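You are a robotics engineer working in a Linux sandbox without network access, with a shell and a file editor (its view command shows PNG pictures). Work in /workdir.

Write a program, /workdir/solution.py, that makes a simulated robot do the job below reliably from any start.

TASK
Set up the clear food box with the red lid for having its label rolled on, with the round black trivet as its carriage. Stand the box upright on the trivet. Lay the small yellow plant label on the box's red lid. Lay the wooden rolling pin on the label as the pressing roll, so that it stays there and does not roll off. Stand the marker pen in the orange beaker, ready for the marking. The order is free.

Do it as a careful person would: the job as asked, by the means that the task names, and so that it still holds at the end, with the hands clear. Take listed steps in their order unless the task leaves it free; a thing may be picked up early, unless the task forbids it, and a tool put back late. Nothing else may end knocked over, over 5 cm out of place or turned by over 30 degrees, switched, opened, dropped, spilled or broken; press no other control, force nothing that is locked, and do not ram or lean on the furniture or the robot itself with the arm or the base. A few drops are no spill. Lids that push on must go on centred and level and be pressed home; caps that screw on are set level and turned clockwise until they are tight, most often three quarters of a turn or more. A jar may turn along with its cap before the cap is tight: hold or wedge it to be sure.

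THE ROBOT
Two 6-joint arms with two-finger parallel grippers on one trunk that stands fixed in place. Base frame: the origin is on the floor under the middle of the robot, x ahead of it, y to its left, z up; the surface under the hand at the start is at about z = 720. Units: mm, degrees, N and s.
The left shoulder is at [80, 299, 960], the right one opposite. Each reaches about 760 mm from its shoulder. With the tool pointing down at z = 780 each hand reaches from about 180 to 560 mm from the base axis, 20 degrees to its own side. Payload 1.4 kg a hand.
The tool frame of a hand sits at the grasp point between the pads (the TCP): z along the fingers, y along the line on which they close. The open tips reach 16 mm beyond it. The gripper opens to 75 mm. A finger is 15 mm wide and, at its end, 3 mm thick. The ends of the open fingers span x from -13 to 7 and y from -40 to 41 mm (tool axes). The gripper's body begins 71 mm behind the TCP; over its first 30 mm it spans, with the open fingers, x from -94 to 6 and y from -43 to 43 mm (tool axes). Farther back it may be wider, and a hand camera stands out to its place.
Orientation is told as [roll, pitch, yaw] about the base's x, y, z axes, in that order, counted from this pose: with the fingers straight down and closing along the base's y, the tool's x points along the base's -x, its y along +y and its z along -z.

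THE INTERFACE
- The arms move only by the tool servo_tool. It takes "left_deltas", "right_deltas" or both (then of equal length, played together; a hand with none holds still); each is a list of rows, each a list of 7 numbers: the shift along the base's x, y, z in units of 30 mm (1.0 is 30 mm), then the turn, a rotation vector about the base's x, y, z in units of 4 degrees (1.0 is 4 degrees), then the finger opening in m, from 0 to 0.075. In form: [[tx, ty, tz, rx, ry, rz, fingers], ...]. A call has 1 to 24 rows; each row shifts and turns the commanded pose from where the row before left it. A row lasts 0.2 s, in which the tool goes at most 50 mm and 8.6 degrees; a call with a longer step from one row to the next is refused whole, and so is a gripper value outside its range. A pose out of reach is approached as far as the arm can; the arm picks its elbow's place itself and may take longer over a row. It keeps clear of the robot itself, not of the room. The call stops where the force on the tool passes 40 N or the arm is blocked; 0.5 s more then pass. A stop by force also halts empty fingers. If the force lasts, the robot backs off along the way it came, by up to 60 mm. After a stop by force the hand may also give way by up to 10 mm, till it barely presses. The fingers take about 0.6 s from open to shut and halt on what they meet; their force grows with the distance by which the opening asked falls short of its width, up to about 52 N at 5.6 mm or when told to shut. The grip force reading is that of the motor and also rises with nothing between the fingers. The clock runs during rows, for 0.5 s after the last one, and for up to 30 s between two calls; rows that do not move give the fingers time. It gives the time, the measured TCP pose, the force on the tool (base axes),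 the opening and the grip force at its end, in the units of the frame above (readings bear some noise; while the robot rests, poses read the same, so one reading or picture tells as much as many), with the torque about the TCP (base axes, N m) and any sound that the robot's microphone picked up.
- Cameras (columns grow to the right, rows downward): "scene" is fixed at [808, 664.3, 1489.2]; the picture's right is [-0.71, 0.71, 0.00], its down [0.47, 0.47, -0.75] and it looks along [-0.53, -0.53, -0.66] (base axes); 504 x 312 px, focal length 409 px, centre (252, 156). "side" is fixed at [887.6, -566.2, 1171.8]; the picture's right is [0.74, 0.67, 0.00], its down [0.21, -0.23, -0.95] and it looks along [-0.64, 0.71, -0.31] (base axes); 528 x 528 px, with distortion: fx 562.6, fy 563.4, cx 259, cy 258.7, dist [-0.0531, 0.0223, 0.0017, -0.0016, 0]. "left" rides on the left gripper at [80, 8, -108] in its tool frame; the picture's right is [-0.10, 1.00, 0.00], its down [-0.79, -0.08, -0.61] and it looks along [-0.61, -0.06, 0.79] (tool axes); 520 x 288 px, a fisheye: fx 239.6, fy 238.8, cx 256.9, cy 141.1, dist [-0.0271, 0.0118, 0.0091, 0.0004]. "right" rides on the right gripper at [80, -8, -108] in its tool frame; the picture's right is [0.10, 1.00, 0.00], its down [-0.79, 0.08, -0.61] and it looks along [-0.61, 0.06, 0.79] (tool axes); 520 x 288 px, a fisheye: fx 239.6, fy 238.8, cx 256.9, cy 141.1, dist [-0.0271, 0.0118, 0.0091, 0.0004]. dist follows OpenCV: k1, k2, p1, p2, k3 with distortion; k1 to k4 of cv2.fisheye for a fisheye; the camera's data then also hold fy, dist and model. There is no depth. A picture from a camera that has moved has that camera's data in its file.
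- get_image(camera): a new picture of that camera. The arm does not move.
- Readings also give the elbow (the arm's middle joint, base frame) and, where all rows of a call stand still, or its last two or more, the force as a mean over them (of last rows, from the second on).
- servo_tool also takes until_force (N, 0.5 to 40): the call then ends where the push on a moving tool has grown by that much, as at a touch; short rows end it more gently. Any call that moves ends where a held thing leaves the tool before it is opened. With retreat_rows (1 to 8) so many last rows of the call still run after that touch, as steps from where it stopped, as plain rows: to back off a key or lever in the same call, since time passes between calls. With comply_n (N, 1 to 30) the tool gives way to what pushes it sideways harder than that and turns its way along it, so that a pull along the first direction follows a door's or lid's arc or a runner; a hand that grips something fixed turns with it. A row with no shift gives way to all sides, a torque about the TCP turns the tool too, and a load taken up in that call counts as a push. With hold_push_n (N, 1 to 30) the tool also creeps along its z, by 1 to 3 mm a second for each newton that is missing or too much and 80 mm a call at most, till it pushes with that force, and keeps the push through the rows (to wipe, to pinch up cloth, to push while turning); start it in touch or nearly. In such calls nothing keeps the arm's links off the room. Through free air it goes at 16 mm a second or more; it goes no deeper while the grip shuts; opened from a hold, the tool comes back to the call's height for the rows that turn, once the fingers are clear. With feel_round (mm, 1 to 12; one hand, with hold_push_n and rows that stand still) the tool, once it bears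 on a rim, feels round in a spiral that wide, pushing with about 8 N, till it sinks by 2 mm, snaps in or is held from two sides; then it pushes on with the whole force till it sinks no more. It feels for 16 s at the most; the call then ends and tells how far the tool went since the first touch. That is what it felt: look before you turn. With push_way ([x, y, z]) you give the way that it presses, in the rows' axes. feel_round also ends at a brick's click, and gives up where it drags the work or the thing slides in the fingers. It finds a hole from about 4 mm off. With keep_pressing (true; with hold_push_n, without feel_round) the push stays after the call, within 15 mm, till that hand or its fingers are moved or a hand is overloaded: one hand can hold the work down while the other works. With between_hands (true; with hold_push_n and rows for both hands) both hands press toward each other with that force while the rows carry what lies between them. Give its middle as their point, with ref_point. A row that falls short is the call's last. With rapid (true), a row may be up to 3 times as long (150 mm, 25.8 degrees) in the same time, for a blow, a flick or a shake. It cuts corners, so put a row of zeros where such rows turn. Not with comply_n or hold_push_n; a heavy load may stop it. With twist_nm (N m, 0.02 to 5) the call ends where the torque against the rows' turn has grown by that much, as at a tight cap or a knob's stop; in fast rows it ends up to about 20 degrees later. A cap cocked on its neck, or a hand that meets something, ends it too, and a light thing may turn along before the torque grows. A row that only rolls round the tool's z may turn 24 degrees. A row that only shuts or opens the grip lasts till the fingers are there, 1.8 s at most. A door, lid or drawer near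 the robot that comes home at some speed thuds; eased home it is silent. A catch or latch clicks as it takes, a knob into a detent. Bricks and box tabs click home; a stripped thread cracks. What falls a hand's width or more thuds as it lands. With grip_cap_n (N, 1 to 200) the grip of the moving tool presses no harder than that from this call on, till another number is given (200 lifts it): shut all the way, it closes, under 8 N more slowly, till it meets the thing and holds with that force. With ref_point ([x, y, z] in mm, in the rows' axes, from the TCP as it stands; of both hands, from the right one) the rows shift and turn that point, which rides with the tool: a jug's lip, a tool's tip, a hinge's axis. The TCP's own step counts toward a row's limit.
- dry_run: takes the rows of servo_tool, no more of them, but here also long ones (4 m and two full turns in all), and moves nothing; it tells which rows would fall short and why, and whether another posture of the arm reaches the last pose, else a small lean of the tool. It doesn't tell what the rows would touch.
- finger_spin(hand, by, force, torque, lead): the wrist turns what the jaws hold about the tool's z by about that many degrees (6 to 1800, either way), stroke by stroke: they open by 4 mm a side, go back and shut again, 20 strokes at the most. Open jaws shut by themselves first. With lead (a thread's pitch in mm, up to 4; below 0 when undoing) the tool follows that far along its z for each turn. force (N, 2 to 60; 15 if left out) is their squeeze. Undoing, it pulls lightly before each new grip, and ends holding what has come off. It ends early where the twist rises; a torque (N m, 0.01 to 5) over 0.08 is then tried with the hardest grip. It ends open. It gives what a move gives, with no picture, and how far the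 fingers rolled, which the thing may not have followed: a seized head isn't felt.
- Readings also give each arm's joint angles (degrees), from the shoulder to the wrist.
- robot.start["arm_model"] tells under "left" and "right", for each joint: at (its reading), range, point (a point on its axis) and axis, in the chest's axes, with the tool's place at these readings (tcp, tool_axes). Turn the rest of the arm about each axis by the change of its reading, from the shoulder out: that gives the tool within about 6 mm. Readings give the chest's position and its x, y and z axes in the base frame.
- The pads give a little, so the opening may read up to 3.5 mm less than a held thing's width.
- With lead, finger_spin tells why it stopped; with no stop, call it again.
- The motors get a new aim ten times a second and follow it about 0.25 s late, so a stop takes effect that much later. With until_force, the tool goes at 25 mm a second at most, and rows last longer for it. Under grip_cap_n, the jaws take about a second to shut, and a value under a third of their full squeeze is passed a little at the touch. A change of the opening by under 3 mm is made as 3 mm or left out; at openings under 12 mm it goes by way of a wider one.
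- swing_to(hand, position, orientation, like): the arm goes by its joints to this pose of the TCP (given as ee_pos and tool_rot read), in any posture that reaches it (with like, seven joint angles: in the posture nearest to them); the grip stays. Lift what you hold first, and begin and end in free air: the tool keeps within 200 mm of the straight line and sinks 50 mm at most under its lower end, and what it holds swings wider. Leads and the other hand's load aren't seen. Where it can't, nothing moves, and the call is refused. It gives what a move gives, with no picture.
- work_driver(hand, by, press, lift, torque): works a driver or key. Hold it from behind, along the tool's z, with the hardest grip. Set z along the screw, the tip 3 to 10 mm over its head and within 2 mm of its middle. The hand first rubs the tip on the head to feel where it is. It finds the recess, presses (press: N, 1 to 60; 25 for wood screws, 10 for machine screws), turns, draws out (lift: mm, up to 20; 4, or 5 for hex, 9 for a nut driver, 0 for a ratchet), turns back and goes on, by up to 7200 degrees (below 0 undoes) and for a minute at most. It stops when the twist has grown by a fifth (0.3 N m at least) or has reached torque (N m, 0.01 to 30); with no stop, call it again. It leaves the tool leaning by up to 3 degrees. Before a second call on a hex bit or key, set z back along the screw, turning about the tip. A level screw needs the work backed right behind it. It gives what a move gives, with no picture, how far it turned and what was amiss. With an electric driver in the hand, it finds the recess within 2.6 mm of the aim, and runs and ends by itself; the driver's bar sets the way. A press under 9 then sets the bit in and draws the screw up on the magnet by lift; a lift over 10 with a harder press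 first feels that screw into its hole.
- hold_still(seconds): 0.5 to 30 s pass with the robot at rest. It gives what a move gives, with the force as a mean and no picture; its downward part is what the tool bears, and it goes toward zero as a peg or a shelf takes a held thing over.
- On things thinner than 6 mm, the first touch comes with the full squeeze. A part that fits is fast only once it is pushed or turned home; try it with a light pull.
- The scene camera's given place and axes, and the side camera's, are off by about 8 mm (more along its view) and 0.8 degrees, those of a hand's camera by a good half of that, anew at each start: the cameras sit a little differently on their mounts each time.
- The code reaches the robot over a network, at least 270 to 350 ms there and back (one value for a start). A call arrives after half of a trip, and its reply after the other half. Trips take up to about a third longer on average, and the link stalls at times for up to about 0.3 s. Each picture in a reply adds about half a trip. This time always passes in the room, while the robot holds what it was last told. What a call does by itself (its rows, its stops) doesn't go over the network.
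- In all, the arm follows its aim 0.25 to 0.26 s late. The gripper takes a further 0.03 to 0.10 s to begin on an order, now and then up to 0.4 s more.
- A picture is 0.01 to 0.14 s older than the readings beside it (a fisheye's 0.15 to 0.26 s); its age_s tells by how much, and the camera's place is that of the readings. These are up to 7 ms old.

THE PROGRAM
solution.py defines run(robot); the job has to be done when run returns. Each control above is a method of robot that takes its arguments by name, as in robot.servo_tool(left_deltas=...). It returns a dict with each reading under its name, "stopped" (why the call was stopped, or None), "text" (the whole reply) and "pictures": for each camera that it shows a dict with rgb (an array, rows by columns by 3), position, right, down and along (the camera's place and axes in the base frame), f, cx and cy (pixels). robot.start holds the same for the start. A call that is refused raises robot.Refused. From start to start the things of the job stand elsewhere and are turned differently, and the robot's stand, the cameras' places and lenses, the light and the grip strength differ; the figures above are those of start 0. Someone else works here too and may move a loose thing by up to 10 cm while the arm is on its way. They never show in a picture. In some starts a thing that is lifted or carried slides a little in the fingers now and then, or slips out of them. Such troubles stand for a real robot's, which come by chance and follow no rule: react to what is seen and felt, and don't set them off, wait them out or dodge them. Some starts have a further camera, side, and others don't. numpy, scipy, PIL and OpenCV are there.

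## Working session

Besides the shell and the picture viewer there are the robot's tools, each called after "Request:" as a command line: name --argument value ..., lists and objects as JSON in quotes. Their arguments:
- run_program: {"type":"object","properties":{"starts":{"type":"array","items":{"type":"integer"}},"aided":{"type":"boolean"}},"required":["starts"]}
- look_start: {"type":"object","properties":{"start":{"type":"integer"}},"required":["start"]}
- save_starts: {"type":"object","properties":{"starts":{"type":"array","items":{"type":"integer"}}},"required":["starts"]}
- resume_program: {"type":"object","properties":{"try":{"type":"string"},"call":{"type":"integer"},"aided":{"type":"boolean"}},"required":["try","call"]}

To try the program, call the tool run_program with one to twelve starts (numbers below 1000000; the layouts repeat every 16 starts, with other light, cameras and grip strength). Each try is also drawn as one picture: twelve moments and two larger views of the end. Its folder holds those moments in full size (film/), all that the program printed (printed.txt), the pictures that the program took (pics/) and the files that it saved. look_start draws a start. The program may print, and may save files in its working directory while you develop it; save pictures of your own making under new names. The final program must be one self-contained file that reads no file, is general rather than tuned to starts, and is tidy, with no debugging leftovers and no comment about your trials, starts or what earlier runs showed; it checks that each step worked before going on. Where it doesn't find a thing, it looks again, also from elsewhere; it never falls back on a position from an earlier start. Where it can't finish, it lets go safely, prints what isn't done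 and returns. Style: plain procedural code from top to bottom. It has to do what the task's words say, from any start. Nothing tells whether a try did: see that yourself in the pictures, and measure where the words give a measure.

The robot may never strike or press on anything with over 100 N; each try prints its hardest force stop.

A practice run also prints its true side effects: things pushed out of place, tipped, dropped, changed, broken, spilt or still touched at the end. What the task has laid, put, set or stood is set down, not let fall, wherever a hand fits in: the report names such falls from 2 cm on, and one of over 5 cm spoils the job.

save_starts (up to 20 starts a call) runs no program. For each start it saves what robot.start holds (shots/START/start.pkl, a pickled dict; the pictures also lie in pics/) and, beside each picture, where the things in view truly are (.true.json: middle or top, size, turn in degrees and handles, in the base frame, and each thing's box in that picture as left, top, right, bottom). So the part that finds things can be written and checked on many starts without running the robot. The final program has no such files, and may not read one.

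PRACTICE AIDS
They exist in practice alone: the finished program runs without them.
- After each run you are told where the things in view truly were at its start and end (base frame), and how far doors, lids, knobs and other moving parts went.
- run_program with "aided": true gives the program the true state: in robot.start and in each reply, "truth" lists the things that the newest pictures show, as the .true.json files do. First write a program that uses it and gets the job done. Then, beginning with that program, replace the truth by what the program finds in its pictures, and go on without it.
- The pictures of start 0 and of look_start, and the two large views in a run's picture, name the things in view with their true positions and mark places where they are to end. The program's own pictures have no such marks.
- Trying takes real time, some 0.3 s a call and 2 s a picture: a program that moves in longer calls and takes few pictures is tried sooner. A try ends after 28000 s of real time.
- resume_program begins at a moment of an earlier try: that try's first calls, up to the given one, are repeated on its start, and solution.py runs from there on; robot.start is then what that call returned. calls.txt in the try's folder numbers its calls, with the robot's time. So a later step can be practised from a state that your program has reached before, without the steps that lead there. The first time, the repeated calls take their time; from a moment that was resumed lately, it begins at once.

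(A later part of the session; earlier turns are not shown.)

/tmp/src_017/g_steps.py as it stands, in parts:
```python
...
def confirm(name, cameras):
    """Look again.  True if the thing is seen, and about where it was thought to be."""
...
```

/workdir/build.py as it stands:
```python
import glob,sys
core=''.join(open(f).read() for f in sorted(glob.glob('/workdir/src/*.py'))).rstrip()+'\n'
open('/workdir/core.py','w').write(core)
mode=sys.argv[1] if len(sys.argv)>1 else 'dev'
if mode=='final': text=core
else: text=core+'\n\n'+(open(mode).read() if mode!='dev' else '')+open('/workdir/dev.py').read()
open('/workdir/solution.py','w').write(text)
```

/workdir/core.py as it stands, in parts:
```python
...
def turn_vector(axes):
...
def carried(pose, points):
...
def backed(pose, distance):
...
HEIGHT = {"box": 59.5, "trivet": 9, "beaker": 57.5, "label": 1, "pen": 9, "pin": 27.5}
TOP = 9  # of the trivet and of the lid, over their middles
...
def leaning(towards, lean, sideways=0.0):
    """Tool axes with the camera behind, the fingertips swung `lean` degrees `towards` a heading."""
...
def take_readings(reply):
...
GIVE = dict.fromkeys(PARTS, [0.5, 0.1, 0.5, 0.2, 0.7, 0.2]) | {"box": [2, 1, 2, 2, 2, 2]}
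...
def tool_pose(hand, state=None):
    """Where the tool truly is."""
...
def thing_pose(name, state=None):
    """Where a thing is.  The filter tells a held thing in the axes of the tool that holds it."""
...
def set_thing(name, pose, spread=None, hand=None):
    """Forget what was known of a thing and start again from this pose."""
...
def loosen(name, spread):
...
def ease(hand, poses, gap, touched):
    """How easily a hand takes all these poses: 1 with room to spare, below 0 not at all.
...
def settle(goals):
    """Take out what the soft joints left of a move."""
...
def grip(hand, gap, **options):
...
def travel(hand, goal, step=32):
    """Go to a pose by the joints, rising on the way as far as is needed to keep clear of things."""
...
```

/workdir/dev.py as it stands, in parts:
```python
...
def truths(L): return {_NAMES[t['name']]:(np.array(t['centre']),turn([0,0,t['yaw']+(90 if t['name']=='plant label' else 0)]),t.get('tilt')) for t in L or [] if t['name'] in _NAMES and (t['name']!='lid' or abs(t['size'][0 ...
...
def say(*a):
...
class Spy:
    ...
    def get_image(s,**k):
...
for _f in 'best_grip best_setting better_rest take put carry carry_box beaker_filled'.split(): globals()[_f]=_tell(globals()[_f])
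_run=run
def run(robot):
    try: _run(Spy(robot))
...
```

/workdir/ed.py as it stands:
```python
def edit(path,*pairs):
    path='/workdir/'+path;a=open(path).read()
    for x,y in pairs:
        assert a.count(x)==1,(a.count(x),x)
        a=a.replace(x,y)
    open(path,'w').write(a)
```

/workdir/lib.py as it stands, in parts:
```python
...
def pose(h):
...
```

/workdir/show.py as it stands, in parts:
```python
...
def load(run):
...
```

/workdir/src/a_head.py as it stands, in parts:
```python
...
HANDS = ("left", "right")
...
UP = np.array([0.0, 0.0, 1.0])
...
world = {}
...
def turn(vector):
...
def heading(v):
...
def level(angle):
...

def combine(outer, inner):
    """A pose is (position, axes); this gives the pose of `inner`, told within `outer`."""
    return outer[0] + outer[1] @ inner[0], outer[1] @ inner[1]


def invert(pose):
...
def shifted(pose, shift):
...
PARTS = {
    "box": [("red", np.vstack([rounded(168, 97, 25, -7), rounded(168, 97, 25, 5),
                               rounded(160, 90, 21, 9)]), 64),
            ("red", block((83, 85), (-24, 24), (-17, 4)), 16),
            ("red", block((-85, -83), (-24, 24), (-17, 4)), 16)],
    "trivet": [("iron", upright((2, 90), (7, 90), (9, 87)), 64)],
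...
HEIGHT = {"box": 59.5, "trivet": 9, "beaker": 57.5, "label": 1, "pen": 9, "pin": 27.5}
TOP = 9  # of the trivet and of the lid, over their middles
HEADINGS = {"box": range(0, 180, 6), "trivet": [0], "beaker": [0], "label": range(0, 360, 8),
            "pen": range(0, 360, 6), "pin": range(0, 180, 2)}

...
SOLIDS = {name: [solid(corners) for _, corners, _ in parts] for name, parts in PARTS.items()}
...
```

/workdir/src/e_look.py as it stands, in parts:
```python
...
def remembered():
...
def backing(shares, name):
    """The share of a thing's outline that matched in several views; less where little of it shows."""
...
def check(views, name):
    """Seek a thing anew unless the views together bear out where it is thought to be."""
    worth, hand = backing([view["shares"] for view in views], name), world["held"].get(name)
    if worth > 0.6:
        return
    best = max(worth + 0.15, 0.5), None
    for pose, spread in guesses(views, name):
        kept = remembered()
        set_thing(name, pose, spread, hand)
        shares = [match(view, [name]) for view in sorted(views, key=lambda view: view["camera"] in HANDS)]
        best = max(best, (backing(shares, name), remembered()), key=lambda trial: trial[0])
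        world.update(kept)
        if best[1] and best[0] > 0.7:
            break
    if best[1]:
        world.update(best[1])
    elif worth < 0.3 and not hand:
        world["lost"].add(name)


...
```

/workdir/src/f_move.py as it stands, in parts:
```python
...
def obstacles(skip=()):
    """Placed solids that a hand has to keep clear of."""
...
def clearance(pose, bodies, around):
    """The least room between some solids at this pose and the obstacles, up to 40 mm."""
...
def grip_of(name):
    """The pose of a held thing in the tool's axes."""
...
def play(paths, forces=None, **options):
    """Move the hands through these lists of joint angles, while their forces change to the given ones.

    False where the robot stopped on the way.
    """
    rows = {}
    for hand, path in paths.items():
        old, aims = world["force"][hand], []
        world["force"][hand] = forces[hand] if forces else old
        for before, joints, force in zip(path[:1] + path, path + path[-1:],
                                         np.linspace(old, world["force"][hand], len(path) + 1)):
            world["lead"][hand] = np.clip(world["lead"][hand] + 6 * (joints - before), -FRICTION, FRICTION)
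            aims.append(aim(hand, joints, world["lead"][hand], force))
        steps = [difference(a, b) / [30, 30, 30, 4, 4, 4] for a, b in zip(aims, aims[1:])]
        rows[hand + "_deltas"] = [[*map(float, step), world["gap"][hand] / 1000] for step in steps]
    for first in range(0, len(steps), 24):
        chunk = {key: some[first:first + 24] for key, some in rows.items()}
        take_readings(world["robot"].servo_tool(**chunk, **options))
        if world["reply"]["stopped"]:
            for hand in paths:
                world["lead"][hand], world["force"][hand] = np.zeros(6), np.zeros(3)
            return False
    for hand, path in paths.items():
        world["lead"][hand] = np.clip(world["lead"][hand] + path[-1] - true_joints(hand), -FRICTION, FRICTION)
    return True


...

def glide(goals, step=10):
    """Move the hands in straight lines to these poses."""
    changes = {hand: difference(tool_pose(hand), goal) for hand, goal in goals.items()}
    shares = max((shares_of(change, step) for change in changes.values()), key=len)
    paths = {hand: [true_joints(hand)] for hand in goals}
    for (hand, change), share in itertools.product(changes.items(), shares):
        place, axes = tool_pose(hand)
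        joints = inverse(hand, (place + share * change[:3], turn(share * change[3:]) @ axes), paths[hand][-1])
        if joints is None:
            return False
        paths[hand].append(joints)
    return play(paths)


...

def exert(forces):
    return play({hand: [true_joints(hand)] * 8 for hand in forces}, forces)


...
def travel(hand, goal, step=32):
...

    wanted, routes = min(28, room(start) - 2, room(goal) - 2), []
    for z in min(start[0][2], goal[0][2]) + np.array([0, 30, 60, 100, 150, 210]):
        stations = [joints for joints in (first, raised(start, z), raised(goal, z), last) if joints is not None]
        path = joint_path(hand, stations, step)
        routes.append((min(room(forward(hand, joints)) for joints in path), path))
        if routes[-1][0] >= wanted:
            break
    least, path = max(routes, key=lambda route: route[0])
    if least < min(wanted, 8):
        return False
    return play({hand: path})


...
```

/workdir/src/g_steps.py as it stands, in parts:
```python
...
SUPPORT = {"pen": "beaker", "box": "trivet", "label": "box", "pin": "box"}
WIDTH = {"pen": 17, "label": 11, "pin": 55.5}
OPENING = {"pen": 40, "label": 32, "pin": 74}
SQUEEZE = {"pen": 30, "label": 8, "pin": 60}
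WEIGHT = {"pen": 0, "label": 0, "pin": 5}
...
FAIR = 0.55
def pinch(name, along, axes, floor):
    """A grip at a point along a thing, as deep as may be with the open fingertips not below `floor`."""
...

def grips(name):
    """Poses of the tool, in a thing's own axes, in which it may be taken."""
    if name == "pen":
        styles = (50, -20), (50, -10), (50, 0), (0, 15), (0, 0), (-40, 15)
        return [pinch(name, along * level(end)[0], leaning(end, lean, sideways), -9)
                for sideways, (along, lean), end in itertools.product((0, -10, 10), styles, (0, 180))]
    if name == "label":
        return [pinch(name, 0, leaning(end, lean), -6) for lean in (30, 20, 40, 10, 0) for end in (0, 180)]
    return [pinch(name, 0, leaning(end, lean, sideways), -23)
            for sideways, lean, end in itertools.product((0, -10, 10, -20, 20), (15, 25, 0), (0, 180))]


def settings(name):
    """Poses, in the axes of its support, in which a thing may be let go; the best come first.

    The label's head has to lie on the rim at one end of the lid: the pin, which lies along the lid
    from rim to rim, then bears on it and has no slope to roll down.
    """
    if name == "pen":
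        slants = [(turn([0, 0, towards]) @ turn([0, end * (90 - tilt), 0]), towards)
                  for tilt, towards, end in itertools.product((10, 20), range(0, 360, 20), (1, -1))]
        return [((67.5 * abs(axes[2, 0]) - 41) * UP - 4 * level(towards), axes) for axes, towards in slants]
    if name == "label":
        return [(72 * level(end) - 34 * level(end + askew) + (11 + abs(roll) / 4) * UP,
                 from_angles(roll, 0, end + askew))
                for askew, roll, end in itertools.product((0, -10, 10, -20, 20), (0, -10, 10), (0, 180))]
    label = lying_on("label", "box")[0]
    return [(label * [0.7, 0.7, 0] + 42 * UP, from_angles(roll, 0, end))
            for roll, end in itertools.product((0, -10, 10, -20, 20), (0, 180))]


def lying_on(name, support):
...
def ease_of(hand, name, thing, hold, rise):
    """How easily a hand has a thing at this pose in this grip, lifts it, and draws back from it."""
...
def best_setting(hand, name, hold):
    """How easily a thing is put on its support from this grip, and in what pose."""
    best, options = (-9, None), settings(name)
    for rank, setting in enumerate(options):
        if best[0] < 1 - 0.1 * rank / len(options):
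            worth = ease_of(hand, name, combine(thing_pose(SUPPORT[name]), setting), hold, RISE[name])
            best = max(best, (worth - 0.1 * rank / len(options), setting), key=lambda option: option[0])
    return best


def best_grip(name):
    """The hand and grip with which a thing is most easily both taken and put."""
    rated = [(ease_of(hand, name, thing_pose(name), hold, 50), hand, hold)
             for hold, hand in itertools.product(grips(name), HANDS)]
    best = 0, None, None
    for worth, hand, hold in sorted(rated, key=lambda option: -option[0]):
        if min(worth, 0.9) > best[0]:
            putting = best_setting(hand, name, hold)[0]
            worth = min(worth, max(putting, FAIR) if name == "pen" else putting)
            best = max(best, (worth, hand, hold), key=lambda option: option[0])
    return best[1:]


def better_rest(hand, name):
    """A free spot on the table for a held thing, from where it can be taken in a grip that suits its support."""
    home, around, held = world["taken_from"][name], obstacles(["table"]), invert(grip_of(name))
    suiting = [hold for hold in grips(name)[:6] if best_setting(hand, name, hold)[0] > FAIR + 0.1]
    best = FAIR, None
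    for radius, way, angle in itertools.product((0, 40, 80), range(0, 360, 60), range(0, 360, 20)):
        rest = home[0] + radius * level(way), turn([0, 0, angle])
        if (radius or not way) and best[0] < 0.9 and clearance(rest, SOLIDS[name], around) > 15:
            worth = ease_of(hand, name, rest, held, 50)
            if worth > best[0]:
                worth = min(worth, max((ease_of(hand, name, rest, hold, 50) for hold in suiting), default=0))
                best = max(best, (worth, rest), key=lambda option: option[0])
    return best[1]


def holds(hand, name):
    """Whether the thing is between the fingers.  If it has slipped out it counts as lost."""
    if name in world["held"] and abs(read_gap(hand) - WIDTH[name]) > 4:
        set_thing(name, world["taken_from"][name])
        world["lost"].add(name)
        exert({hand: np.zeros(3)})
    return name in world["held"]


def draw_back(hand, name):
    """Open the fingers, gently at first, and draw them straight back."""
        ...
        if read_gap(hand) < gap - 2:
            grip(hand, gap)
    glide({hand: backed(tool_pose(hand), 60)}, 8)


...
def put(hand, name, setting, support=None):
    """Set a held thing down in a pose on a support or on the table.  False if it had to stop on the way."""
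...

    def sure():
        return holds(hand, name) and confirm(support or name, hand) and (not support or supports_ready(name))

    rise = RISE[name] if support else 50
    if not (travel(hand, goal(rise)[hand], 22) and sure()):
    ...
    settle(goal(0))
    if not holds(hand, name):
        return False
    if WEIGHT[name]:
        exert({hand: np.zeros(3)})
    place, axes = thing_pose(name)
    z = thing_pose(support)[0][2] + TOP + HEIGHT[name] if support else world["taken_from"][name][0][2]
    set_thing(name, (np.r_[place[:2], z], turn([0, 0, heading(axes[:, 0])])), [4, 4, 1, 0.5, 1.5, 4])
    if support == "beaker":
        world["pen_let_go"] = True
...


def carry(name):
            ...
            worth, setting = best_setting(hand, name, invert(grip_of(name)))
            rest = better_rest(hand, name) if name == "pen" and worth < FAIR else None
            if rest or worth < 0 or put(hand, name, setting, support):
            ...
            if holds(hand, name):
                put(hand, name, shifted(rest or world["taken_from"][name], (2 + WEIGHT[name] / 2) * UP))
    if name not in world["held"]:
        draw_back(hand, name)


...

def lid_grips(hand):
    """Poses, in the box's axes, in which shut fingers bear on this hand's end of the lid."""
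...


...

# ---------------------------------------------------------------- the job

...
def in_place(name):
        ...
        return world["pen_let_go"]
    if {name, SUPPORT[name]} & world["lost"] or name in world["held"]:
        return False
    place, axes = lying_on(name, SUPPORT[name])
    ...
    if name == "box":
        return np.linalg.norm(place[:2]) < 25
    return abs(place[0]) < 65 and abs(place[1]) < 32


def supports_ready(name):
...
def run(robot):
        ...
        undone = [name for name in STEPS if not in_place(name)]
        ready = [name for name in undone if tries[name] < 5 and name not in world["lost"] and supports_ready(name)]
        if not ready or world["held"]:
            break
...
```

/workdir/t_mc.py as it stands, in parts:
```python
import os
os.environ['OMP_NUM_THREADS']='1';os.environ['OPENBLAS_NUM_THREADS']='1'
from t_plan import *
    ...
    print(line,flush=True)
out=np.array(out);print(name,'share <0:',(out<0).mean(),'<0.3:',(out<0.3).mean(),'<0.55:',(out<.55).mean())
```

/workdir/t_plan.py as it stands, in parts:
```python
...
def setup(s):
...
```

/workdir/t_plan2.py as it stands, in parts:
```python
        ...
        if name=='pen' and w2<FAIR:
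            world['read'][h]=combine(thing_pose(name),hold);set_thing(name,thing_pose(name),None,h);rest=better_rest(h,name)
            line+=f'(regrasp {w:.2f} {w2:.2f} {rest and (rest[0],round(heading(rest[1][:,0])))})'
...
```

```bash
cd /workdir && cp -r src src_bak_021 && cat > e1.py <<'EOF'
from ed import edit
edit('src/f_move.py',
('''        take_readings(world["robot"].servo_tool(**chunk, **options))
        if world["reply"]["stopped"]:
''','''        try:
            take_readings(world["robot"].servo_tool(**chunk, **options))
        except world["robot"].Refused:
            return False
        if world["reply"]["stopped"]:
'''),
('def glide(goals, step=10):','def glide(goals, step=10, forces=None):'),
('''        paths[hand].append(joints)
    return play(paths)
''','''        paths[hand].append(joints)
    return play(paths, forces)
'''),
('''def exert(forces):''','''def touch_down(hand, depth):
    """Lower a hand in small steps till it stays behind them, as it does once its load bears on something."""
    heights = [tool_pose(hand)[0][2]]
    for _ in range(depth // 2):
        moved = glide({hand: shifted(tool_pose(hand), -2 * UP)}, 2)
        heights.append(tool_pose(hand)[0][2])
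        if not moved or len(heights) > 2 and heights[-3] - heights[-1] < 1.2:
            break


def exert(forces):'''))
edit('src/g_steps.py',
('OPENING = {"pen": 40,','OPENING = {"pen": 32,'),
('''def grips(name):
    """Poses of the tool, in a thing's own axes, in which it may be taken."""
    if name == "pen":
        styles = (50, -20), (50, -10), (50, 0), (0, 15), (0, 0), (-40, 15)
        return [pinch(name, along * level(end)[0], leaning(end, lean, sideways), -9)
                for sideways, (along, lean), end in itertools.product((0, -10, 10), styles, (0, 180))]
''','''def pen_grips(sideways=(0,), alongs=(50,), leans=(-20, -10, 0)):
    """Grips on the pen.  The usual ones lie near an end, so that it can be upended into the beaker."""
    return [pinch("pen", along * level(end)[0], leaning(end, lean, side), -10)
            for side, along, lean, end in itertools.product(sideways, alongs, leans, (0, 180))]


def grips(name):
    """Poses of the tool, in a thing's own axes, in which it may be taken to its support."""
    if name == "pen":
        return pen_grips((0, -10, 10))
'''),
('(11 + abs(roll) / 4) * UP','(14 + abs(roll) / 4) * UP'),
('''            putting = best_setting(hand, name, hold)[0]
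            worth = min(worth, max(putting, FAIR) if name == "pen" else putting)
            best = max(best, (worth, hand, hold), key=lambda option: option[0])
    return best[1:]


def better_rest(hand, name):
    """A free spot on the table for a held thing, from where it can be taken in a grip that suits its support."""
    home, around, held = world["taken_from"][name], obstacles(["table"]), invert(grip_of(name))
    suiting = [hold for hold in grips(name)[:6] if best_setting(hand, name, hold)[0] > FAIR + 0.1]
    best = FAIR, None
    for radius, way, angle in itertools.product((0, 40, 80), range(0, 360, 60), range(0, 360, 20)):
        rest = home[0] + radius * level(way), turn([0, 0, angle])
        if (radius or not way) and best[0] < 0.9 and clearance(rest, SOLIDS[name], around) > 15:
            worth = ease_of(hand, name, rest, held, 50)
            if worth > best[0]:
                worth = min(worth, max((ease_of(hand, name, rest, hold, 50) for hold in suiting), default=0))
                best = max(best, (worth, rest), key=lambda option: option[0])
    return best[1]
''','''            best = better(best, (min(worth, best_setting(hand, name, hold)[0]), hand, hold))
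    if name == "pen" and best[0] < FAIR:
        any_grips = pen_grips((0, -10, 10, -20, 20), (0, -30, 30, -50, 50, -58, 58), (15, 0, 30, -15))
        for hold, hand in itertools.product(any_grips, HANDS):
            if best[0] < 0.9:
                best = better(best, (ease_of(hand, name, thing_pose(name), hold, 50), hand, hold))
    return best[1:]


def better_rest(hand):
    """A free spot on the table for the held pen, from where it can be taken in a grip that suits the beaker."""
    home, around, held = world["taken_from"]["pen"], obstacles(["table"]), invert(grip_of("pen"))
    suiting = [(other, hold) for other, hold in itertools.product(HANDS, pen_grips())
               if best_setting(other, "pen", hold)[0] > FAIR + 0.1]
    best = FAIR, None
    for shift, angle in itertools.product(shifts((40, 80, 120), 60), range(0, 360, 20)):
        rest = home[0] + shift, turn([0, 0, angle])
        if suiting and best[0] < 0.9 and clearance(rest, SOLIDS["pen"], around) > 15:
            worth = ease_of(hand, "pen", rest, held, 50)
            if worth > best[0]:
                worth = min(worth, max(ease_of(other, "pen", rest, hold, 50) for other, hold in suiting))
                best = better(best, (worth, rest))
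    return best[1]
'''),
('''            best = max(best, (worth - 0.1 * rank / len(options), setting), key=lambda option: option[0])''',
 '''            best = better(best, (worth - 0.1 * rank / len(options), setting))'''),
('rest = better_rest(hand, name) if','rest = better_rest(hand) if'),
)
edit('src/a_head.py',
('''def combine(outer, inner):''','''def shifts(radii, step):
    """No shift, then level shifts by these lengths in all directions."""
    return [np.zeros(3)] + [radius * level(way) for radius in radii for way in range(0, 360, step)]


def better(*options):
    """The first of the options that begin with the greatest worth."""
    return max(options, key=lambda option: option[0])


def combine(outer, inner):'''))
edit('src/e_look.py',('best = max(best, (backing(shares, name), remembered()), key=lambda trial: trial[0])','best = better(best, (backing(shares, name), remembered()))'))
edit('src/f_move.py',('least, path = max(routes, key=lambda route: route[0])','least, path = better(*routes)'))
EOF
python3 e1.py && python3 build.py dev && cat > t_lay.py <<'EOF'
from t_plan import *
for s in range(16):
    setup(s);print(s,' '.join(f"{n} {thing_pose(n)[0][:2].round().astype(int).tolist()}/{heading(thing_pose(n)[1][:,0]):.0f}" for n in PARTS))
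EOF
python3 t_lay.py
```

```text
0 box [440, -119]/-90 trivet [450, 61]/-90 beaker [422, 479]/-23 label [550, 221]/0 pen [425, 305]/90 pin [282, 130]/93
1 box [490, -222]/-90 trivet [545, -37]/1 beaker [527, 321]/-53 label [600, 118]/0 pen [361, 196]/59 pin [387, -118]/88
2 box [490, -192]/-90 trivet [500, -12]/-90 beaker [514, 380]/-119 label [600, 148]/0 pen [477, 216]/-138 pin [350, -2]/-90
3 box [440, -252]/-90 trivet [450, -72]/-90 beaker [466, 344]/93 label [550, 88]/0 pen [356, 202]/-6 pin [286, -141]/-94
4 box [490, -207]/-90 trivet [500, -27]/-90 beaker [508, 392]/-123 label [600, 133]/0 pen [439, 241]/105 pin [350, -17]/-90
5 box [490, -260]/-90 trivet [500, -80]/-90 beaker [575, 210]/-23 label [600, 80]/0 pen [453, 126]/-123 pin [350, -70]/-90
6 box [440, -150]/-90 trivet [450, 30]/-90 beaker [413, 402]/139 label [550, 190]/0 pen [398, 256]/51 pin [291, 47]/-87
7 box [530, -240]/-90 trivet [540, -60]/-90 beaker [635, 212]/114 label [640, 100]/0 pen [476, 182]/71 pin [378, 22]/-97
8 box [490, -176]/-90 trivet [500, 4]/-90 beaker [638, 279]/176 label [600, 164]/0 pen [455, 304]/-116 pin [350, 14]/-90
9 box [440, -147]/-90 trivet [453, 48]/1 beaker [457, 422]/93 label [550, 193]/0 pen [431, 263]/82 pin [294, 59]/89
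10 box [540, -169]/-90 trivet [541, 28]/-89 beaker [628, 312]/64 label [650, 171]/0 pen [495, 215]/-70 pin [381, -15]/-93
11 box [473, -290]/-90 trivet [483, -110]/-90 beaker [438, 268]/-154 label [583, 50]/0 pen [407, 88]/-111 pin [333, -100]/-90
12 box [440, -138]/-90 trivet [450, 42]/-90 beaker [450, 366]/-131 label [550, 202]/0 pen [423, 258]/-13 pin [300, 52]/-90
13 box [540, -186]/-90 trivet [550, -6]/-90 beaker [673, 272]/53 label [650, 154]/0 pen [521, 251]/-149 pin [381, 75]/92
14 box [440, -148]/-90 trivet [450, 32]/-90 beaker [447, 361]/111 label [550, 192]/0 pen [312, 235]/146 pin [317, -49]/-90
15 box [540, -177]/-90 trivet [550, 3]/-90 beaker [676, 283]/83 label [650, 163]/0 pen [519, 210]/64 pin [385, 48]/-94
```

```bash
cd /workdir && python3 - <<'EOF'
import json,glob
N={'lid','trivet','orange beaker','plant label','marker pen','rolling pin','food box','tumbler'}
for s in range(16):
    seen={}
    for f in glob.glob(f'shots/{s}/pics/*.true.json'):
        for t in json.load(open(f))['things']:
            if t['name'] not in N or t['name']=='lid' and abs(t['size'][0]-170)>3: seen[t['name']]=([round(v) for v in t.get('centre',t.get('top',[]))],[round(v) for v in t.get('size',[])])
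    print(s,'; '.join(f'{k} {v[0]} {v[1]}'.replace(', ',',') for k,v in seen.items()))
EOF
```

```text
0 measuring jug [650,-279,792] [173,120,145]; hand scoop [665,-114,741] [219,75,41]; kitchen scale tare button [664,16,739] []
1 
2 
3 
4 
5 
6 measuring jug [650,-310,792] [173,120,145]; hand scoop [665,-145,741] [219,75,41]; kitchen scale tare button [664,-15,739] []
7 
8 measuring jug [700,-337,792] [173,120,145]; hand scoop [715,-171,741] [219,75,41]; kitchen scale tare button [714,-41,739] []
9 measuring jug [650,-307,792] [173,120,145]; hand scoop [665,-142,741] [219,75,41]; kitchen scale tare button [664,-12,739] []
10 
11 
12 measuring jug [650,-299,792] [173,120,145]; hand scoop [665,-133,741] [219,75,41]
13 
14 measuring jug [650,-308,792] [173,120,145]; hand scoop [665,-143,741] [219,75,41]; kitchen scale tare button [664,-13,739] []
15 
```

```bash
cd /workdir && cat > e2.py <<'EOF'
a=open('/workdir/src/g_steps.py').read()
i=a.index('def lid_grips(hand):');j=a.index('# ---------------------------------------------------------------- the job')
new='''def box_ease(hand, box, hold):
    tool = combine(box, hold)
    return ease(hand, [tool, shifted(tool, 25 * UP), backed(tool, 80)], 0, ["box"])


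def lid_grips(hand):
    """Poses, in the box's axes, in which shut fingers bear on this hand's end of the lid, each with its ease."""
    out = 1 if hand == "left" else -1
    end = 0 if out * thing_pose("box")[1][1, 0] > 0 else 180
    styles = [leaning(end + 180 + out * towards, lean, -out * sideways)
              for towards, lean, sideways in ((90, 15, 24), (90, 30, 24), (30, 47, 0), (15, 47, 0))]
    poses = [(88.5 * level(end) - 7 * UP - axes @ [-9, 0, 10], axes) for axes in styles]
    return [(box_ease(hand, thing_pose("box"), hold), hold) for hold in poses]


def best_stand(choices):
    """How the box is to stand on the trivet, and each hand's grip for that, out of its choices.

    It is turned or set off the middle only where other things leave too little room for it, the hands or the pin.
    """
    around, best = obstacles(["table", "trivet", "box", "pin"]), (0, None, None)
    options = list(itertools.product(shifts((10, 20), 45), (0, -15, 15, -30, 30)))
    for rank, (shift, angle) in enumerate(options):
        stand = shift + (TOP + HEIGHT["box"]) * UP, turn([0, 0, angle]) @ world["taken_from"]["box"][1]
        box, drawback = shifted(stand, thing_pose("trivet")[0]), 0.3 * rank / len(options)
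        worth = min(FAIR, clearance(box, SOLIDS["box"], around) / 14,
                    clearance(shifted(box, (TOP + HEIGHT["pin"]) * UP), SOLIDS["pin"], around) / 14)
        hold = {}
        for hand in HANDS:
            if worth - drawback > best[0]:
                rated = [(min(limit, box_ease(hand, box, one)), one) for limit, one in choices[hand]]
                worth, hold[hand] = min(worth, better(*rated)[0]), better(*rated)[1]
        best = better(best, (worth - drawback, stand, hold))
    return best[1:]


def squeeze(box, hold):
    """The forces with which the hands bear the box at this pose."""
    return {hand: 0.4 * UP - 4 * np.sign(hold[hand][0][0]) * box[1][:, 0] for hand in HANDS}


def move_box(hold):
    """Lift the squeezed box and set it down on the trivet, or else where it stood."""
    def bring(box, step):
        return glide({hand: combine(box, hold[hand]) for hand in HANDS}, step, squeeze(box, hold))

    def over_trivet(rise):
        return shifted(stand, thing_pose("trivet")[0] + rise * UP)

    rest = home = thing_pose("box")
    set_thing("box", home, GIVE["box"], "right")
    above = shifted(home, (TOP + HEIGHT["trivet"] + 20) * UP)
    bring(above, 8)
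    confirm("trivet")
    for _ in range(4):
        stand = "trivet" not in world["lost"] and best_stand({hand: [(1, hold[hand])] for hand in HANDS})[0]
        if not bring(over_trivet(20) if stand else above, 14):
            break
        if confirm("trivet") and stand and bring(over_trivet(8), 5) and confirm("trivet"):
            rest = over_trivet(0)
            break
    if rest is home:
        bring(above, 14)
    bring(shifted(rest, -UP), 4)
    set_thing("box", (np.r_[thing_pose("box")[0][:2], rest[0][2]], rest[1]), [4, 4, 0.5, 0.2, 0.2, 4])


def carry_box():
    """One attempt to stand the box on the trivet.  It is too wide for one hand, so both press on its lid's ends."""
    def outward(hand):
        return thing_pose("box")[1][:, 0] * np.sign(hold[hand][0][0])

    def beside(out, back):
        return {hand: backed(shifted(combine(thing_pose("box"), hold[hand]), out * outward(hand)), back)
                for hand in HANDS}

    world["taken_from"]["box"], world["gap"] = thing_pose("box"), dict.fromkeys(HANDS, 0)
    hold = best_stand({hand: lid_grips(hand) for hand in HANDS})[1]
    if not (hold and all(travel(hand, beside(10, 100)[hand]) for hand in HANDS) and confirm("box")):
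        return
    if glide(beside(10, 35)) and confirm("box") and glide(beside(6, 3), 7) and confirm("box"):
        glide(beside(3, 0), 4)
        settle(beside(3, 0))
        glide(beside(0, 0), 4)
        exert(squeeze(thing_pose("box"), hold))
        loosen("box", [3, 3, 0, 0, 0, 2])
        if confirm("box"):
            move_box({hand: combine(invert(thing_pose("box")), tool_pose(hand)) for hand in HANDS})
        exert(dict.fromkeys(HANDS, np.zeros(3)))
        glide({hand: shifted(tool_pose(hand), 12 * outward(hand)) for hand in HANDS}, 5)
    glide({hand: backed(tool_pose(hand), 60) for hand in HANDS})


'''
open('/workdir/src/g_steps.py','w').write(a[:i]+new+a[j:])
EOF
python3 e2.py && python3 build.py dev && cat > t_mc2.py <<'EOF'
import os
os.environ['OMP_NUM_THREADS']='1';os.environ['OPENBLAS_NUM_THREADS']='1'
from t_plan import *
rng=np.random.default_rng(int(sys.argv[2]));name=sys.argv[1]
def moved(s,name):
    while True:
        setup(s);p,a=thing_pose(name);q=(p+rng.uniform(50,100)*level(rng.uniform(0,360)),turn([0,0,rng.uniform(-30,30)*(name in('pen','box','pin'))])@a)
        bx=thing_pose('box')[0][0]
        far=carried(q,np.vstack([s_[0] for s_ in SOLIDS[name]]))
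        if name=='box' and far[:,0].max()>bx+112 or name=='trivet' and far[:,0].max()>bx+190 or far[:,0].min()<bx-195: continue
        if clearance(q,SOLIDS[name],obstacles([name,'table']))>8: set_thing(name,q);return q
def plan():
    world['taken_from']['box']=thing_pose('box');ch={h:lid_grips(h) for h in HANDS};t=time.time()
    st,hold=best_stand(ch)
    if not st: return -1,'NONE'
    b=shifted(st,thing_pose('trivet')[0])
    w=min(min(box_ease(h,p,hold[h]) for p in (b,thing_pose('box'))) for h in HANDS)
    k=''.join(str([c[1] is hold[h] for c in ch[h]].index(True)) for h in HANDS)
    return w,f"{w:.2f}/{k}/r{np.linalg.norm(st[0][:2]):.0f}/a{turn_vector(st[1]@thing_pose('box')[1].T)[2]:.0f}"
out=[]
for s in range(16):
    setup(s);line=f'{s:2d} {plan()[1]} |'
    for k in range(int(sys.argv[3])):
        q=moved(s,name);w,txt=plan()
        out.append(w);line+=' '+txt+(f'({q[0][0]:.0f},{q[0][1]:.0f})' if w<0.3 else '')
    print(line,flush=True)
out=np.array(out);print(name,'share <0:',(out<0).mean(),'<0.3:',(out<0.3).mean(),'<0.55:',(out<.55).mean())
EOF
time python3 t_mc2.py trivet 1 5
```

```text
 0 1.00/00/r0/a0 | 1.00/00/r0/a0 1.00/21/r0/a15 0.89/11/r0/a15 1.00/00/r0/a0 1.00/00/r0/a0
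 1 1.00/11/r0/a15 | 1.00/11/r0/a15 1.00/10/r0/a0 1.00/10/r0/a0 1.00/11/r0/a15 0.92/11/r0/a15
 2 0.92/30/r0/a0 | 1.00/31/r0/a15 1.00/30/r0/a0 0.87/00/r0/a0 0.96/31/r0/a15 0.87/01/r0/a15
 3 1.00/20/r0/a0 | 1.00/20/r0/a15 1.00/21/r0/a30 1.00/21/r0/a30 1.00/20/r0/a15 1.00/20/r0/a0
 4 0.92/30/r0/a0 | 1.00/31/r0/a15 0.87/10/r0/a0 0.87/11/r0/a15 0.87/10/r0/a0 0.87/11/r0/a15
 5 0.92/30/r0/a0 | 0.58/31/r0/a30 0.86/21/r0/a15 0.53/31/r10/a30 0.86/21/r0/a15 0.86/21/r0/a15
 6 1.00/00/r0/a0 | 1.00/00/r0/a15 1.00/20/r0/a15 1.00/20/r0/a15 1.00/00/r0/a0 1.00/00/r0/a0
 7 0.92/20/r0/a0 | 0.88/21/r0/a15 0.92/21/r0/a15 0.92/20/r0/a0 0.92/21/r0/a15 0.92/20/r0/a0
 8 1.00/00/r0/a0 | 0.87/10/r0/a0 1.00/30/r0/a0 0.87/11/r10/a15 1.00/01/r0/a15 1.00/31/r0/a15
 9 1.00/00/r0/a0 | 0.83/11/r0/a15 1.00/01/r0/a30 0.87/11/r0/a15 1.00/01/r0/a30 0.92/01/r0/a30
10 1.00/10/r0/a0 | 0.50/11/r0/a15 0.63/11/r10/a0 0.59/11/r0/a15 0.74/11/r0/a15 0.65/11/r20/a15
11 0.86/20/r0/a0 | 0.63/10/r0/a0 0.86/21/r0/a30 0.63/21/r0/a15 0.86/21/r0/a30 0.86/21/r0/a30
12 1.00/00/r0/a0 | 0.87/10/r0/a15 1.00/00/r0/a0 0.87/11/r0/a15 0.87/11/r0/a15 0.90/01/r0/a30
13 1.00/10/r0/a0 | 1.00/10/r0/a0 1.00/10/r0/a0 NONE(638,20) 1.00/11/r0/a0 1.00/10/r0/a0
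14 1.00/00/r0/a0 | 1.00/00/r0/a15 1.00/00/r0/a-15 0.77/11/r0/a15 1.00/00/r0/a15 0.98/01/r0/a30
15 1.00/10/r0/a0 | 0.79/11/r0/a15 0.67/11/r0/a15 0.63/11/r0/a15 0.77/11/r0/a15 0.64/11/r0/a15
trivet share <0: 0.0125 <0.3: 0.0125 <0.55: 0.0375
real	0m37.114s
user	0m36.409s
sys	0m0.502s
```

```bash
cd /workdir && cat > e3.py <<'EOF'
from ed import edit
edit('src/g_steps.py',
('label * [0.7, 0.7, 0] + 42 * UP','label * [0.7, 0.7, 0] + 46 * UP'),
('''    def sure():
        return holds(hand, name) and confirm(support or name, hand) and (not support or supports_ready(name))
''','''    def sure():
        unmoved = holds(hand, name) and confirm(support or name, hand)
        return unmoved and supports_ready(name) if support else holds(hand, name)
'''),
('''    if not holds(hand, name):
        return False
    if WEIGHT[name]:
        exert({hand: np.zeros(3)})
    place, axes = thing_pose(name)
''','''    if WEIGHT[name]:
        touch_down(hand, 18)
    if not holds(hand, name):
        return False
    place, axes = thing_pose(name)
'''),
('''            grip(hand, gap)
    glide({hand: backed(tool_pose(hand), 60)}, 8)
''','''            grip(hand, gap)
    glide({hand: backed(tool_pose(hand), 60)}, 8, {hand: np.zeros(3)})
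'''),
('''                put(hand, name, shifted(rest or world["taken_from"][name], (2 + WEIGHT[name] / 2) * UP))
    if name not in world["held"]:
        draw_back(hand, name)
''','''                put(hand, name, shifted(rest or world["taken_from"][name], (2 + WEIGHT[name]) * UP))
        if holds(hand, name):
            touch_down(hand, 300)
            lose(name)
    draw_back(hand, name)
'''),
('''def holds(hand, name):''','''def lose(name):
    set_thing(name, world["taken_from"][name])
    world["lost"].add(name)


def holds(hand, name):'''),
('''        set_thing(name, world["taken_from"][name])
        world["lost"].add(name)
        exert''','''        lose(name)
        exert'''),
('''        world["lost"].add(name)
        del world["axes"][name]''','''        lose(name)
        del world["axes"][name]'''),
('''    if {name, SUPPORT[name]} & world["lost"] or name in world["held"]:
''','''    if {name, SUPPORT[name]} & world["lost"]:
'''),
('''        return np.linalg.norm(place[:2]) < 25
    return abs(place[0]) < 65 and abs(place[1]) < 32
''','''        return np.linalg.norm(place[:2]) < 32
    if name == "pin" and "label" not in world["lost"] and abs(carried(lying_on("label", name), HEAD)[1]) > 27:
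        return False
    return abs(place[0]) < 65 and abs(place[1]) < 32
'''),
('tries[name] < 5','tries[name] < 8'),
('if not ready or world["held"]:','if not ready:'),
('72 * level(end) - 34 * level(end + askew)','72 * level(end) - HEAD[0] * level(end + askew)'),
)
edit('src/a_head.py',('''TOP = 9  # of the trivet and of the lid, over their middles
''','''TOP = 9  # of the trivet and of the lid, over their middles
HEAD = np.array([34.0, 0.0, 0.0])  # the middle of the label's head
'''))
EOF
python3 e3.py && sed -n '/^def put/,/^# ----/p' src/g_steps.py
```

```text
def put(hand, name, setting, support=None):
    """Set a held thing down in a pose on a support or on the table.  False if it had to stop on the way."""
    def goal(rise):
        thing = combine(thing_pose(support), setting) if support else setting
        return {hand: combine(shifted(thing, rise * UP), invert(grip_of(name)))}

    def sure():
        unmoved = holds(hand, name) and confirm(support or name, hand)
        return unmoved and supports_ready(name) if support else holds(hand, name)

    rise = RISE[name] if support else 50
    if not (travel(hand, goal(rise)[hand], 22) and sure()):
        return False
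    for height in (rise - 25, rise / 2, 10) if rise > 100 else (rise / 2, 10):
        if not (glide(goal(height), 8) and sure()):
            glide({hand: shifted(tool_pose(hand), (rise - height) * UP)})
            return False
    glide(goal(0), 4)
    settle(goal(0))
    if WEIGHT[name]:
        touch_down(hand, 18)
    if not holds(hand, name):
        return False
    place, axes = thing_pose(name)
    z = thing_pose(support)[0][2] + TOP + HEIGHT[name] if support else world["taken_from"][name][0][2]
    set_thing(name, (np.r_[place[:2], z], turn([0, 0, heading(axes[:, 0])])), [4, 4, 1, 0.5, 1.5, 4])
    if support == "beaker":
        world["pen_let_go"] = True
        lose(name)
        del world["axes"][name]
    return True


def carry(name):
    """One attempt to bring the pen, the label or the pin to its place.  It ends with an empty hand."""
    hand, hold = best_grip(name)
    if not hand:
        return
    if take(hand, name, hold):
        rest, support = None, SUPPORT[name]
        for _ in range(4):
            if not supports_ready(name):
                look_round([support])
            if not (holds(hand, name) and supports_ready(name)):
                break
            worth, setting = best_setting(hand, name, invert(grip_of(name)))
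            rest = better_rest(hand) if name == "pen" and worth < FAIR else None
            if rest or worth < 0 or put(hand, name, setting, support):
                break
        for _ in range(2):
            if holds(hand, name):
                put(hand, name, shifted(rest or world["taken_from"][name], (2 + WEIGHT[name]) * UP))
        if holds(hand, name):
            touch_down(hand, 300)
            lose(name)
    draw_back(hand, name)


# ---------------------------------------------------------------- carrying the box between both hands
```

```bash
cd /workdir && cat > e4.py <<'EOF'
from ed import edit
edit('src/g_steps.py',
('''def lose(name):
    set_thing(name, world["taken_from"][name])
    world["lost"].add(name)
''','''def lose(name):
    """A thing has left the hand and has to be sought; the pen first in the beaker, if it was over that."""
    over_beaker = name == "pen" and np.linalg.norm(lying_on("pen", "beaker")[0][:2]) < 45
    set_thing(name, world["taken_from"][name])
    world["lost"].add(name)
    if over_beaker:
        world["pen_let_go"] = True
        del world["axes"][name]
'''),
('''    if support == "beaker":
        world["pen_let_go"] = True
        lose(name)
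        del world["axes"][name]
''','''    if support == "beaker":
        lose(name)
'''))
edit('dev.py',('_run=run\n','''_draw_back=draw_back
def draw_back(hand,name):
    R=world['robot']
    if R.start.get('truth') and name in('pin','label') and name not in world['lost']:
        t=R.r.get_image(camera=hand)['truth'];R.n+=1;T=truths(t)
        if name in T and 'box' in T: say(f"  >> release {name} rel {T[name][0]-T['box'][0]} tilt {T[name][2]} box {T['box'][0]}")
    _draw_back(hand,name)
_run=run
'''))
EOF
python3 e4.py && python3 build.py dev && python3 t_plan2.py 0 1 2 3 2>&1 | tail; sed -i 's/better_rest(h,name)/better_rest(h)/' t_plan2.py; (python3 t_plan2.py 0 1 2 3 4 5 6 7 > /tmp/a.txt 2>&1 & python3 t_plan2.py 8 9 10 11 12 13 14 15 > /tmp/b.txt 2>&1; wait; cat /tmp/a.txt /tmp/b.txt)
```

```text
 0 | pen l 1.00 0.89 tilt 14->  45 cam   92 / tilt 70->  87 cam  -98 2s | label l 1.00 1.00  0s | pin l 1.00 0.93  0s 
 1 | pen l 1.00 0.96 tilt 22->  85 cam   55 / tilt 60->  56 cam -120 2s | label l 1.00 0.91  0s | pin r 1.00 0.93  0s 
Traceback (most recent call last):
  File "/workdir/t_plan2.py", line 16, in <module>
    world['read'][h]=combine(thing_pose(name),hold);set_thing(name,thing_pose(name),None,h);rest=better_rest(h,name)
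                                                                                                 ~~~~~~~~~~~^^^^^^^^
TypeError: better_rest() takes 1 positional argument but 2 were given
 0 | pen l 1.00 0.89 tilt 14->  45 cam   92 / tilt 70->  87 cam  -98 2s | label l 1.00 1.00  0s | pin l 1.00 0.93  0s 
 1 | pen l 1.00 0.96 tilt 22->  85 cam   55 / tilt 60->  56 cam -120 2s | label l 1.00 0.91  0s | pin r 1.00 0.93  0s 
 2 (regrasp 1.00 -1.08 (array([477., 216., 729.]), -100))| pen l 1.00 0.92 tilt 14->  35 cam   82 / tilt 70-> -29 cam  146 7s | label l 1.00 0.99  0s | pin r 1.00 0.92  1s 
 3 | pen l 1.00 0.85 tilt 10-> -96 cam  174 / tilt 80->  43 cam -127 2s | label l 1.00 0.95  0s | pin r 1.00 0.96  0s 
 4 | pen l 1.00 0.97 tilt 22->  79 cam  109 / tilt 60-> -52 cam  124 1s | label l 1.00 0.99  0s | pin r 1.00 0.92  0s 
 5 (regrasp 1.00 -2.33 (array([453., 126., 729.]), 80))| pen l 1.00 0.83 tilt  0->   0 cam   80 / tilt 80-> -43 cam  137 5s | label l 1.00 0.94  0s | pin r 1.00 0.95  0s 
 6 (regrasp 1.00 -1.09 (array([398., 256., 729.]), 20))| pen l 0.99 0.90 tilt 10->-160 cam -160 / tilt 70-> -41 cam  139 6s | label l 1.00 1.00  0s | pin l 1.00 0.92  0s 
 7 | pen l 1.00 0.91 tilt 20->-109 cam -109 / tilt 60-> -46 cam  134 1s | label l 0.79 0.78  0s | pin r 1.00 0.93  0s 
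 8 | pen l 1.00 0.91 tilt 22-> -90 cam -120 / tilt 60->  25 cam -151 2s | label l 1.00 0.99  0s | pin r 1.00 0.92  1s 
 9 | pen l 1.00 0.95 tilt 14->  37 cam   84 / tilt 70-> -17 cam  158 1s | label l 1.00 1.00  0s | pin l 1.00 0.93  0s 
10 | pen l 0.91 0.99 tilt 22-> -96 cam  -66 / tilt 60-> -45 cam  131 1s | label l 1.00 0.99  0s | pin r 1.00 0.96  1s 
11 (regrasp 1.00 -2.32 (array([407.,  88., 729.]), -60))| pen r 1.00 0.87 tilt 10->  30 cam  120 / tilt 80->  76 cam -114 8s | label l 1.00 0.91  0s | pin r 1.00 0.96  0s 
12 (regrasp 1.00 -1.37 (array([403. , 223.4, 729. ]), -60))| pen l 0.92 0.86 tilt  0->   0 cam  120 / tilt 80->  49 cam -131 7s | label l 1.00 1.00  0s | pin l 1.00 0.92  0s 
13 (regrasp 1.00 -2.33 (array([521., 251., 729.]), 80))| pen l 1.00 0.94 tilt 22-> -74 cam -104 / tilt 60->   2 cam -174 6s | label l 0.93 0.94  0s | pin r 1.00 0.97  0s 
14 | pen l 1.00 0.92 tilt 14-> 101 cam  148 / tilt 70-> -39 cam  136 2s | label l 1.00 1.00  0s | pin r 1.00 0.94  0s 
15 | pen l 0.86 0.85 tilt 10-> -26 cam -116 / tilt 80->  33 cam -137 1s | label l 0.97 0.95  0s | pin r 1.00 0.96  0s 
```

```bash
cd /workdir && cat > t_pg.py <<'EOF'
import os
os.environ['OMP_NUM_THREADS']='1';os.environ['OPENBLAS_NUM_THREADS']='1'
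from t_plan import *
for s in map(int,sys.argv[1:]):
    setup(s);line=f'{s:2d}'
    for al,le in ((50,-20),(50,-10),(50,0),(50,15),(-40,15),(-50,15),(-50,30),(-50,0),(40,-20),(40,0)):
        b=-9
        for hold in pen_grips((0,-10,10),(al,),(le,)):
            for h in HANDS:
                w=ease_of(h,'pen',thing_pose('pen'),hold,50)
                if w>max(b,0): b=max(b,min(w,best_setting(h,'pen',hold)[0]))
        line+=f' ({al},{le}) {b:5.2f}'
    print(line,flush=True)
EOF
(python3 t_pg.py 2 5 6 > /tmp/a.txt 2>&1 & python3 t_pg.py 11 12 13 > /tmp/b.txt 2>&1; wait; cat /tmp/a.txt /tmp/b.txt)
```

```text
 2 (50,-20) -9.00 (50,-10) -9.00 (50,0)  0.14 (50,15)  0.24 (-40,15) -0.96 (-50,15) -0.45 (-50,30) -9.00 (-50,0) -1.30 (40,-20) -9.00 (40,0)  0.05
 5 (50,-20) -9.00 (50,-10) -9.00 (50,0)  0.53 (50,15)  0.43 (-40,15) -1.09 (-50,15) -0.45 (-50,30) -9.00 (-50,0) -1.69 (40,-20) -9.00 (40,0)  0.36
 6 (50,-20) -9.00 (50,-10) -9.00 (50,0)  0.53 (50,15)  0.04 (-40,15) -0.90 (-50,15) -0.50 (-50,30) -9.00 (-50,0) -1.19 (40,-20) -9.00 (40,0)  0.34
11 (50,-20) -9.00 (50,-10) -9.00 (50,0) -9.00 (50,15) -0.44 (-40,15) -0.80 (-50,15) -0.44 (-50,30) -9.00 (-50,0) -0.80 (40,-20) -9.00 (40,0) -9.00
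12 (50,-20) -9.00 (50,-10) -9.00 (50,0) -9.00 (50,15) -9.00 (-40,15) -0.98 (-50,15) -0.52 (-50,30)  0.42 (-50,0) -1.31 (40,-20) -9.00 (40,0) -9.00
13 (50,-20) -9.00 (50,-10) -9.00 (50,0) -9.00 (50,15) -9.00 (-40,15) -2.85 (-50,15) -3.37 (-50,30) -9.00 (-50,0) -1.68 (40,-20) -9.00 (40,0) -9.00
```

Request:
run_program --starts '[1,13,9,4]' --aided true

```text
start 1: the program ran to its end; ended at 420 s after 289 calls; force stops 0; side effects: none; picture: runs/021_start1/film.png
truly, at the start (base frame, mm): food box middle [490.0, -222.0, 750.0], turned -90.0 degrees; trivet middle [545.0, -37.0, 729.0], turned 1.0 degrees; plant label middle [600.0, 118.0, 813.0], turned -90.0 degrees; lid middle [490.0, -222.0, 779.0], turned -90.0 degrees; rolling pin middle [387.0, -118.0, 748.0], turned 88.0 degrees; marker pen middle [361.0, 196.0, 729.0], turned 59.0 degrees; orange beaker middle [527.0, 321.0, 778.0], turned -53.0 degrees; tumbler middle [600.0, 118.0, 766.0], turned -90.0 degrees
truly, at the end (base frame, mm): food box middle [544.0, -40.0, 768.0], turned -75.0 degrees; trivet middle [545.0, -37.0, 729.0], turned 1.0 degrees; plant label middle [542.0, -77.0, 806.0], turned -146.0 degrees; lid middle [544.0, -40.0, 797.0], turned -75.0 degrees; rolling pin middle [559.0, -63.0, 835.0], turned -75.0 degrees; marker pen middle [541.0, 319.0, 789.0], turned 156.0 degrees; orange beaker middle [528.0, 321.0, 778.0], turned -53.0 degrees; measuring jug middle [700.0, -382.0, 792.0], turned -110.0 degrees; tumbler middle [600.0, 118.0, 766.0], turned -90.0 degrees
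truly, parts that move: kitchen scale tare button slides from 0 (shut) to 2 (open) mm: -0 at the start, -0 to -0 on the way, -0 at the end
Done.

start 13: the program ran to its end; ended at 604 s after 408 calls; force stops 0; side effects: none; picture: runs/021_start13/film.png
truly, at the start (base frame, mm): food box middle [540.0, -186.0, 750.0], turned -90.0 degrees; trivet middle [550.0, -6.0, 729.0], turned -90.0 degrees; plant label middle [650.0, 154.0, 813.0], turned -90.0 degrees; lid middle [540.0, -186.0, 779.0], turned -90.0 degrees; rolling pin middle [381.0, 75.0, 748.0], turned 92.0 degrees; marker pen middle [521.0, 251.0, 729.0], turned -149.0 degrees; orange beaker middle [673.0, 272.0, 778.0], turned 53.0 degrees; tumbler middle [650.0, 154.0, 766.0], turned -90.0 degrees
truly, at the end (base frame, mm): food box middle [555.0, -3.0, 768.0], turned -88.0 degrees; trivet middle [550.0, -6.0, 729.0], turned -90.0 degrees; plant label middle [547.0, -41.0, 806.0], turned -158.0 degrees; lid middle [555.0, -4.0, 797.0], turned -88.0 degrees; rolling pin middle [570.0, -31.0, 834.0], turned 91.0 degrees; marker pen middle [685.0, 274.0, 789.0], turned 9.0 degrees; orange beaker middle [674.0, 272.0, 778.0], turned 53.0 degrees; tumbler middle [650.0, 154.0, 766.0], turned -90.0 degrees
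truly, parts that move: kitchen scale tare button slides from 0 (shut) to 2 (open) mm: -0 at the start, -0 to -0 on the way, -0 at the end
Done.

start 9: the program ran to its end; ended at 400 s after 294 calls; force stops 0; side effects: none; picture: runs/021_start9/film.png
truly, at the start (base frame, mm): food box middle [440.0, -147.0, 750.0], turned -90.0 degrees; trivet middle [453.0, 48.0, 729.0], turned 1.0 degrees; plant label middle [550.0, 193.0, 813.0], turned -90.0 degrees; lid middle [440.0, -147.0, 779.0], turned -90.0 degrees; rolling pin middle [294.0, 59.0, 748.0], turned 89.0 degrees; marker pen middle [431.0, 263.0, 729.0], turned 82.0 degrees; orange beaker middle [457.0, 422.0, 778.0], turned 93.0 degrees; measuring jug middle [650.0, -307.0, 792.0], turned -110.0 degrees; hand scoop middle [665.0, -142.0, 741.0], turned -4.0 degrees; tumbler middle [550.0, 193.0, 766.0], turned -90.0 degrees; kitchen scale tare button middle [664.0, -12.0, 739.0], slid to -0.0 (shut 0.0, open 2.0)
truly, at the end (base frame, mm): food box middle [459.0, 50.0, 768.0], turned -89.0 degrees; trivet middle [453.0, 48.0, 729.0], turned 1.0 degrees; plant label middle [459.0, 11.0, 806.0], turned -179.0 degrees; lid middle [459.0, 50.0, 797.0], turned -89.0 degrees; rolling pin middle [458.0, 23.0, 835.0], turned 91.0 degrees; marker pen middle [471.0, 413.0, 790.0], turned 146.0 degrees; orange beaker middle [458.0, 422.0, 778.0], turned 93.0 degrees; tumbler middle [550.0, 193.0, 766.0], turned -90.0 degrees; measuring jug middle [650.0, -307.0, 792.0], turned -110.0 degrees; blue canister cap middle [759.0, 368.0, 907.0], turned -87.0 degrees; hand scoop middle [665.0, -142.0, 741.0], turned -4.0 degrees
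truly, parts that move: kitchen scale tare button slides from 0 (shut) to 2 (open) mm: -0 at the start, -0 to -0 on the way, -0 at the end
Done.

start 4: the program ran to its end; ended at 381 s after 295 calls; force stops 0; side effects: none; picture: runs/021_start4/film.png
truly, at the start (base frame, mm): food box middle [490.0, -207.0, 750.0], turned -90.0 degrees; trivet middle [500.0, -27.0, 729.0], turned -90.0 degrees; plant label middle [600.0, 133.0, 813.0], turned -90.0 degrees; lid middle [490.0, -207.0, 779.0], turned -90.0 degrees; rolling pin middle [350.0, -17.0, 748.0], turned -90.0 degrees; marker pen middle [439.0, 241.0, 729.0], turned 105.0 degrees; orange beaker middle [508.0, 392.0, 778.0], turned -123.0 degrees; tumbler middle [600.0, 133.0, 766.0], turned -90.0 degrees
truly, at the end (base frame, mm): food box middle [503.0, -27.0, 768.0], turned -89.0 degrees; trivet middle [500.0, -27.0, 729.0], turned -90.0 degrees; plant label middle [505.0, -63.0, 806.0], turned -179.0 degrees; lid middle [503.0, -27.0, 797.0], turned -89.0 degrees; rolling pin middle [519.0, -56.0, 834.0], turned -91.0 degrees; marker pen middle [522.0, 380.0, 790.0], turned 141.0 degrees; orange beaker middle [509.0, 391.0, 778.0], turned -123.0 degrees; tumbler middle [600.0, 133.0, 766.0], turned -90.0 degrees; measuring jug middle [700.0, -367.0, 792.0], turned -110.0 degrees
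truly, parts that move: kitchen scale tare button slides from 0 (shut) to 2 (open) mm: -0 at the start, -0 to -0 on the way, -0 at the end
Done.
```

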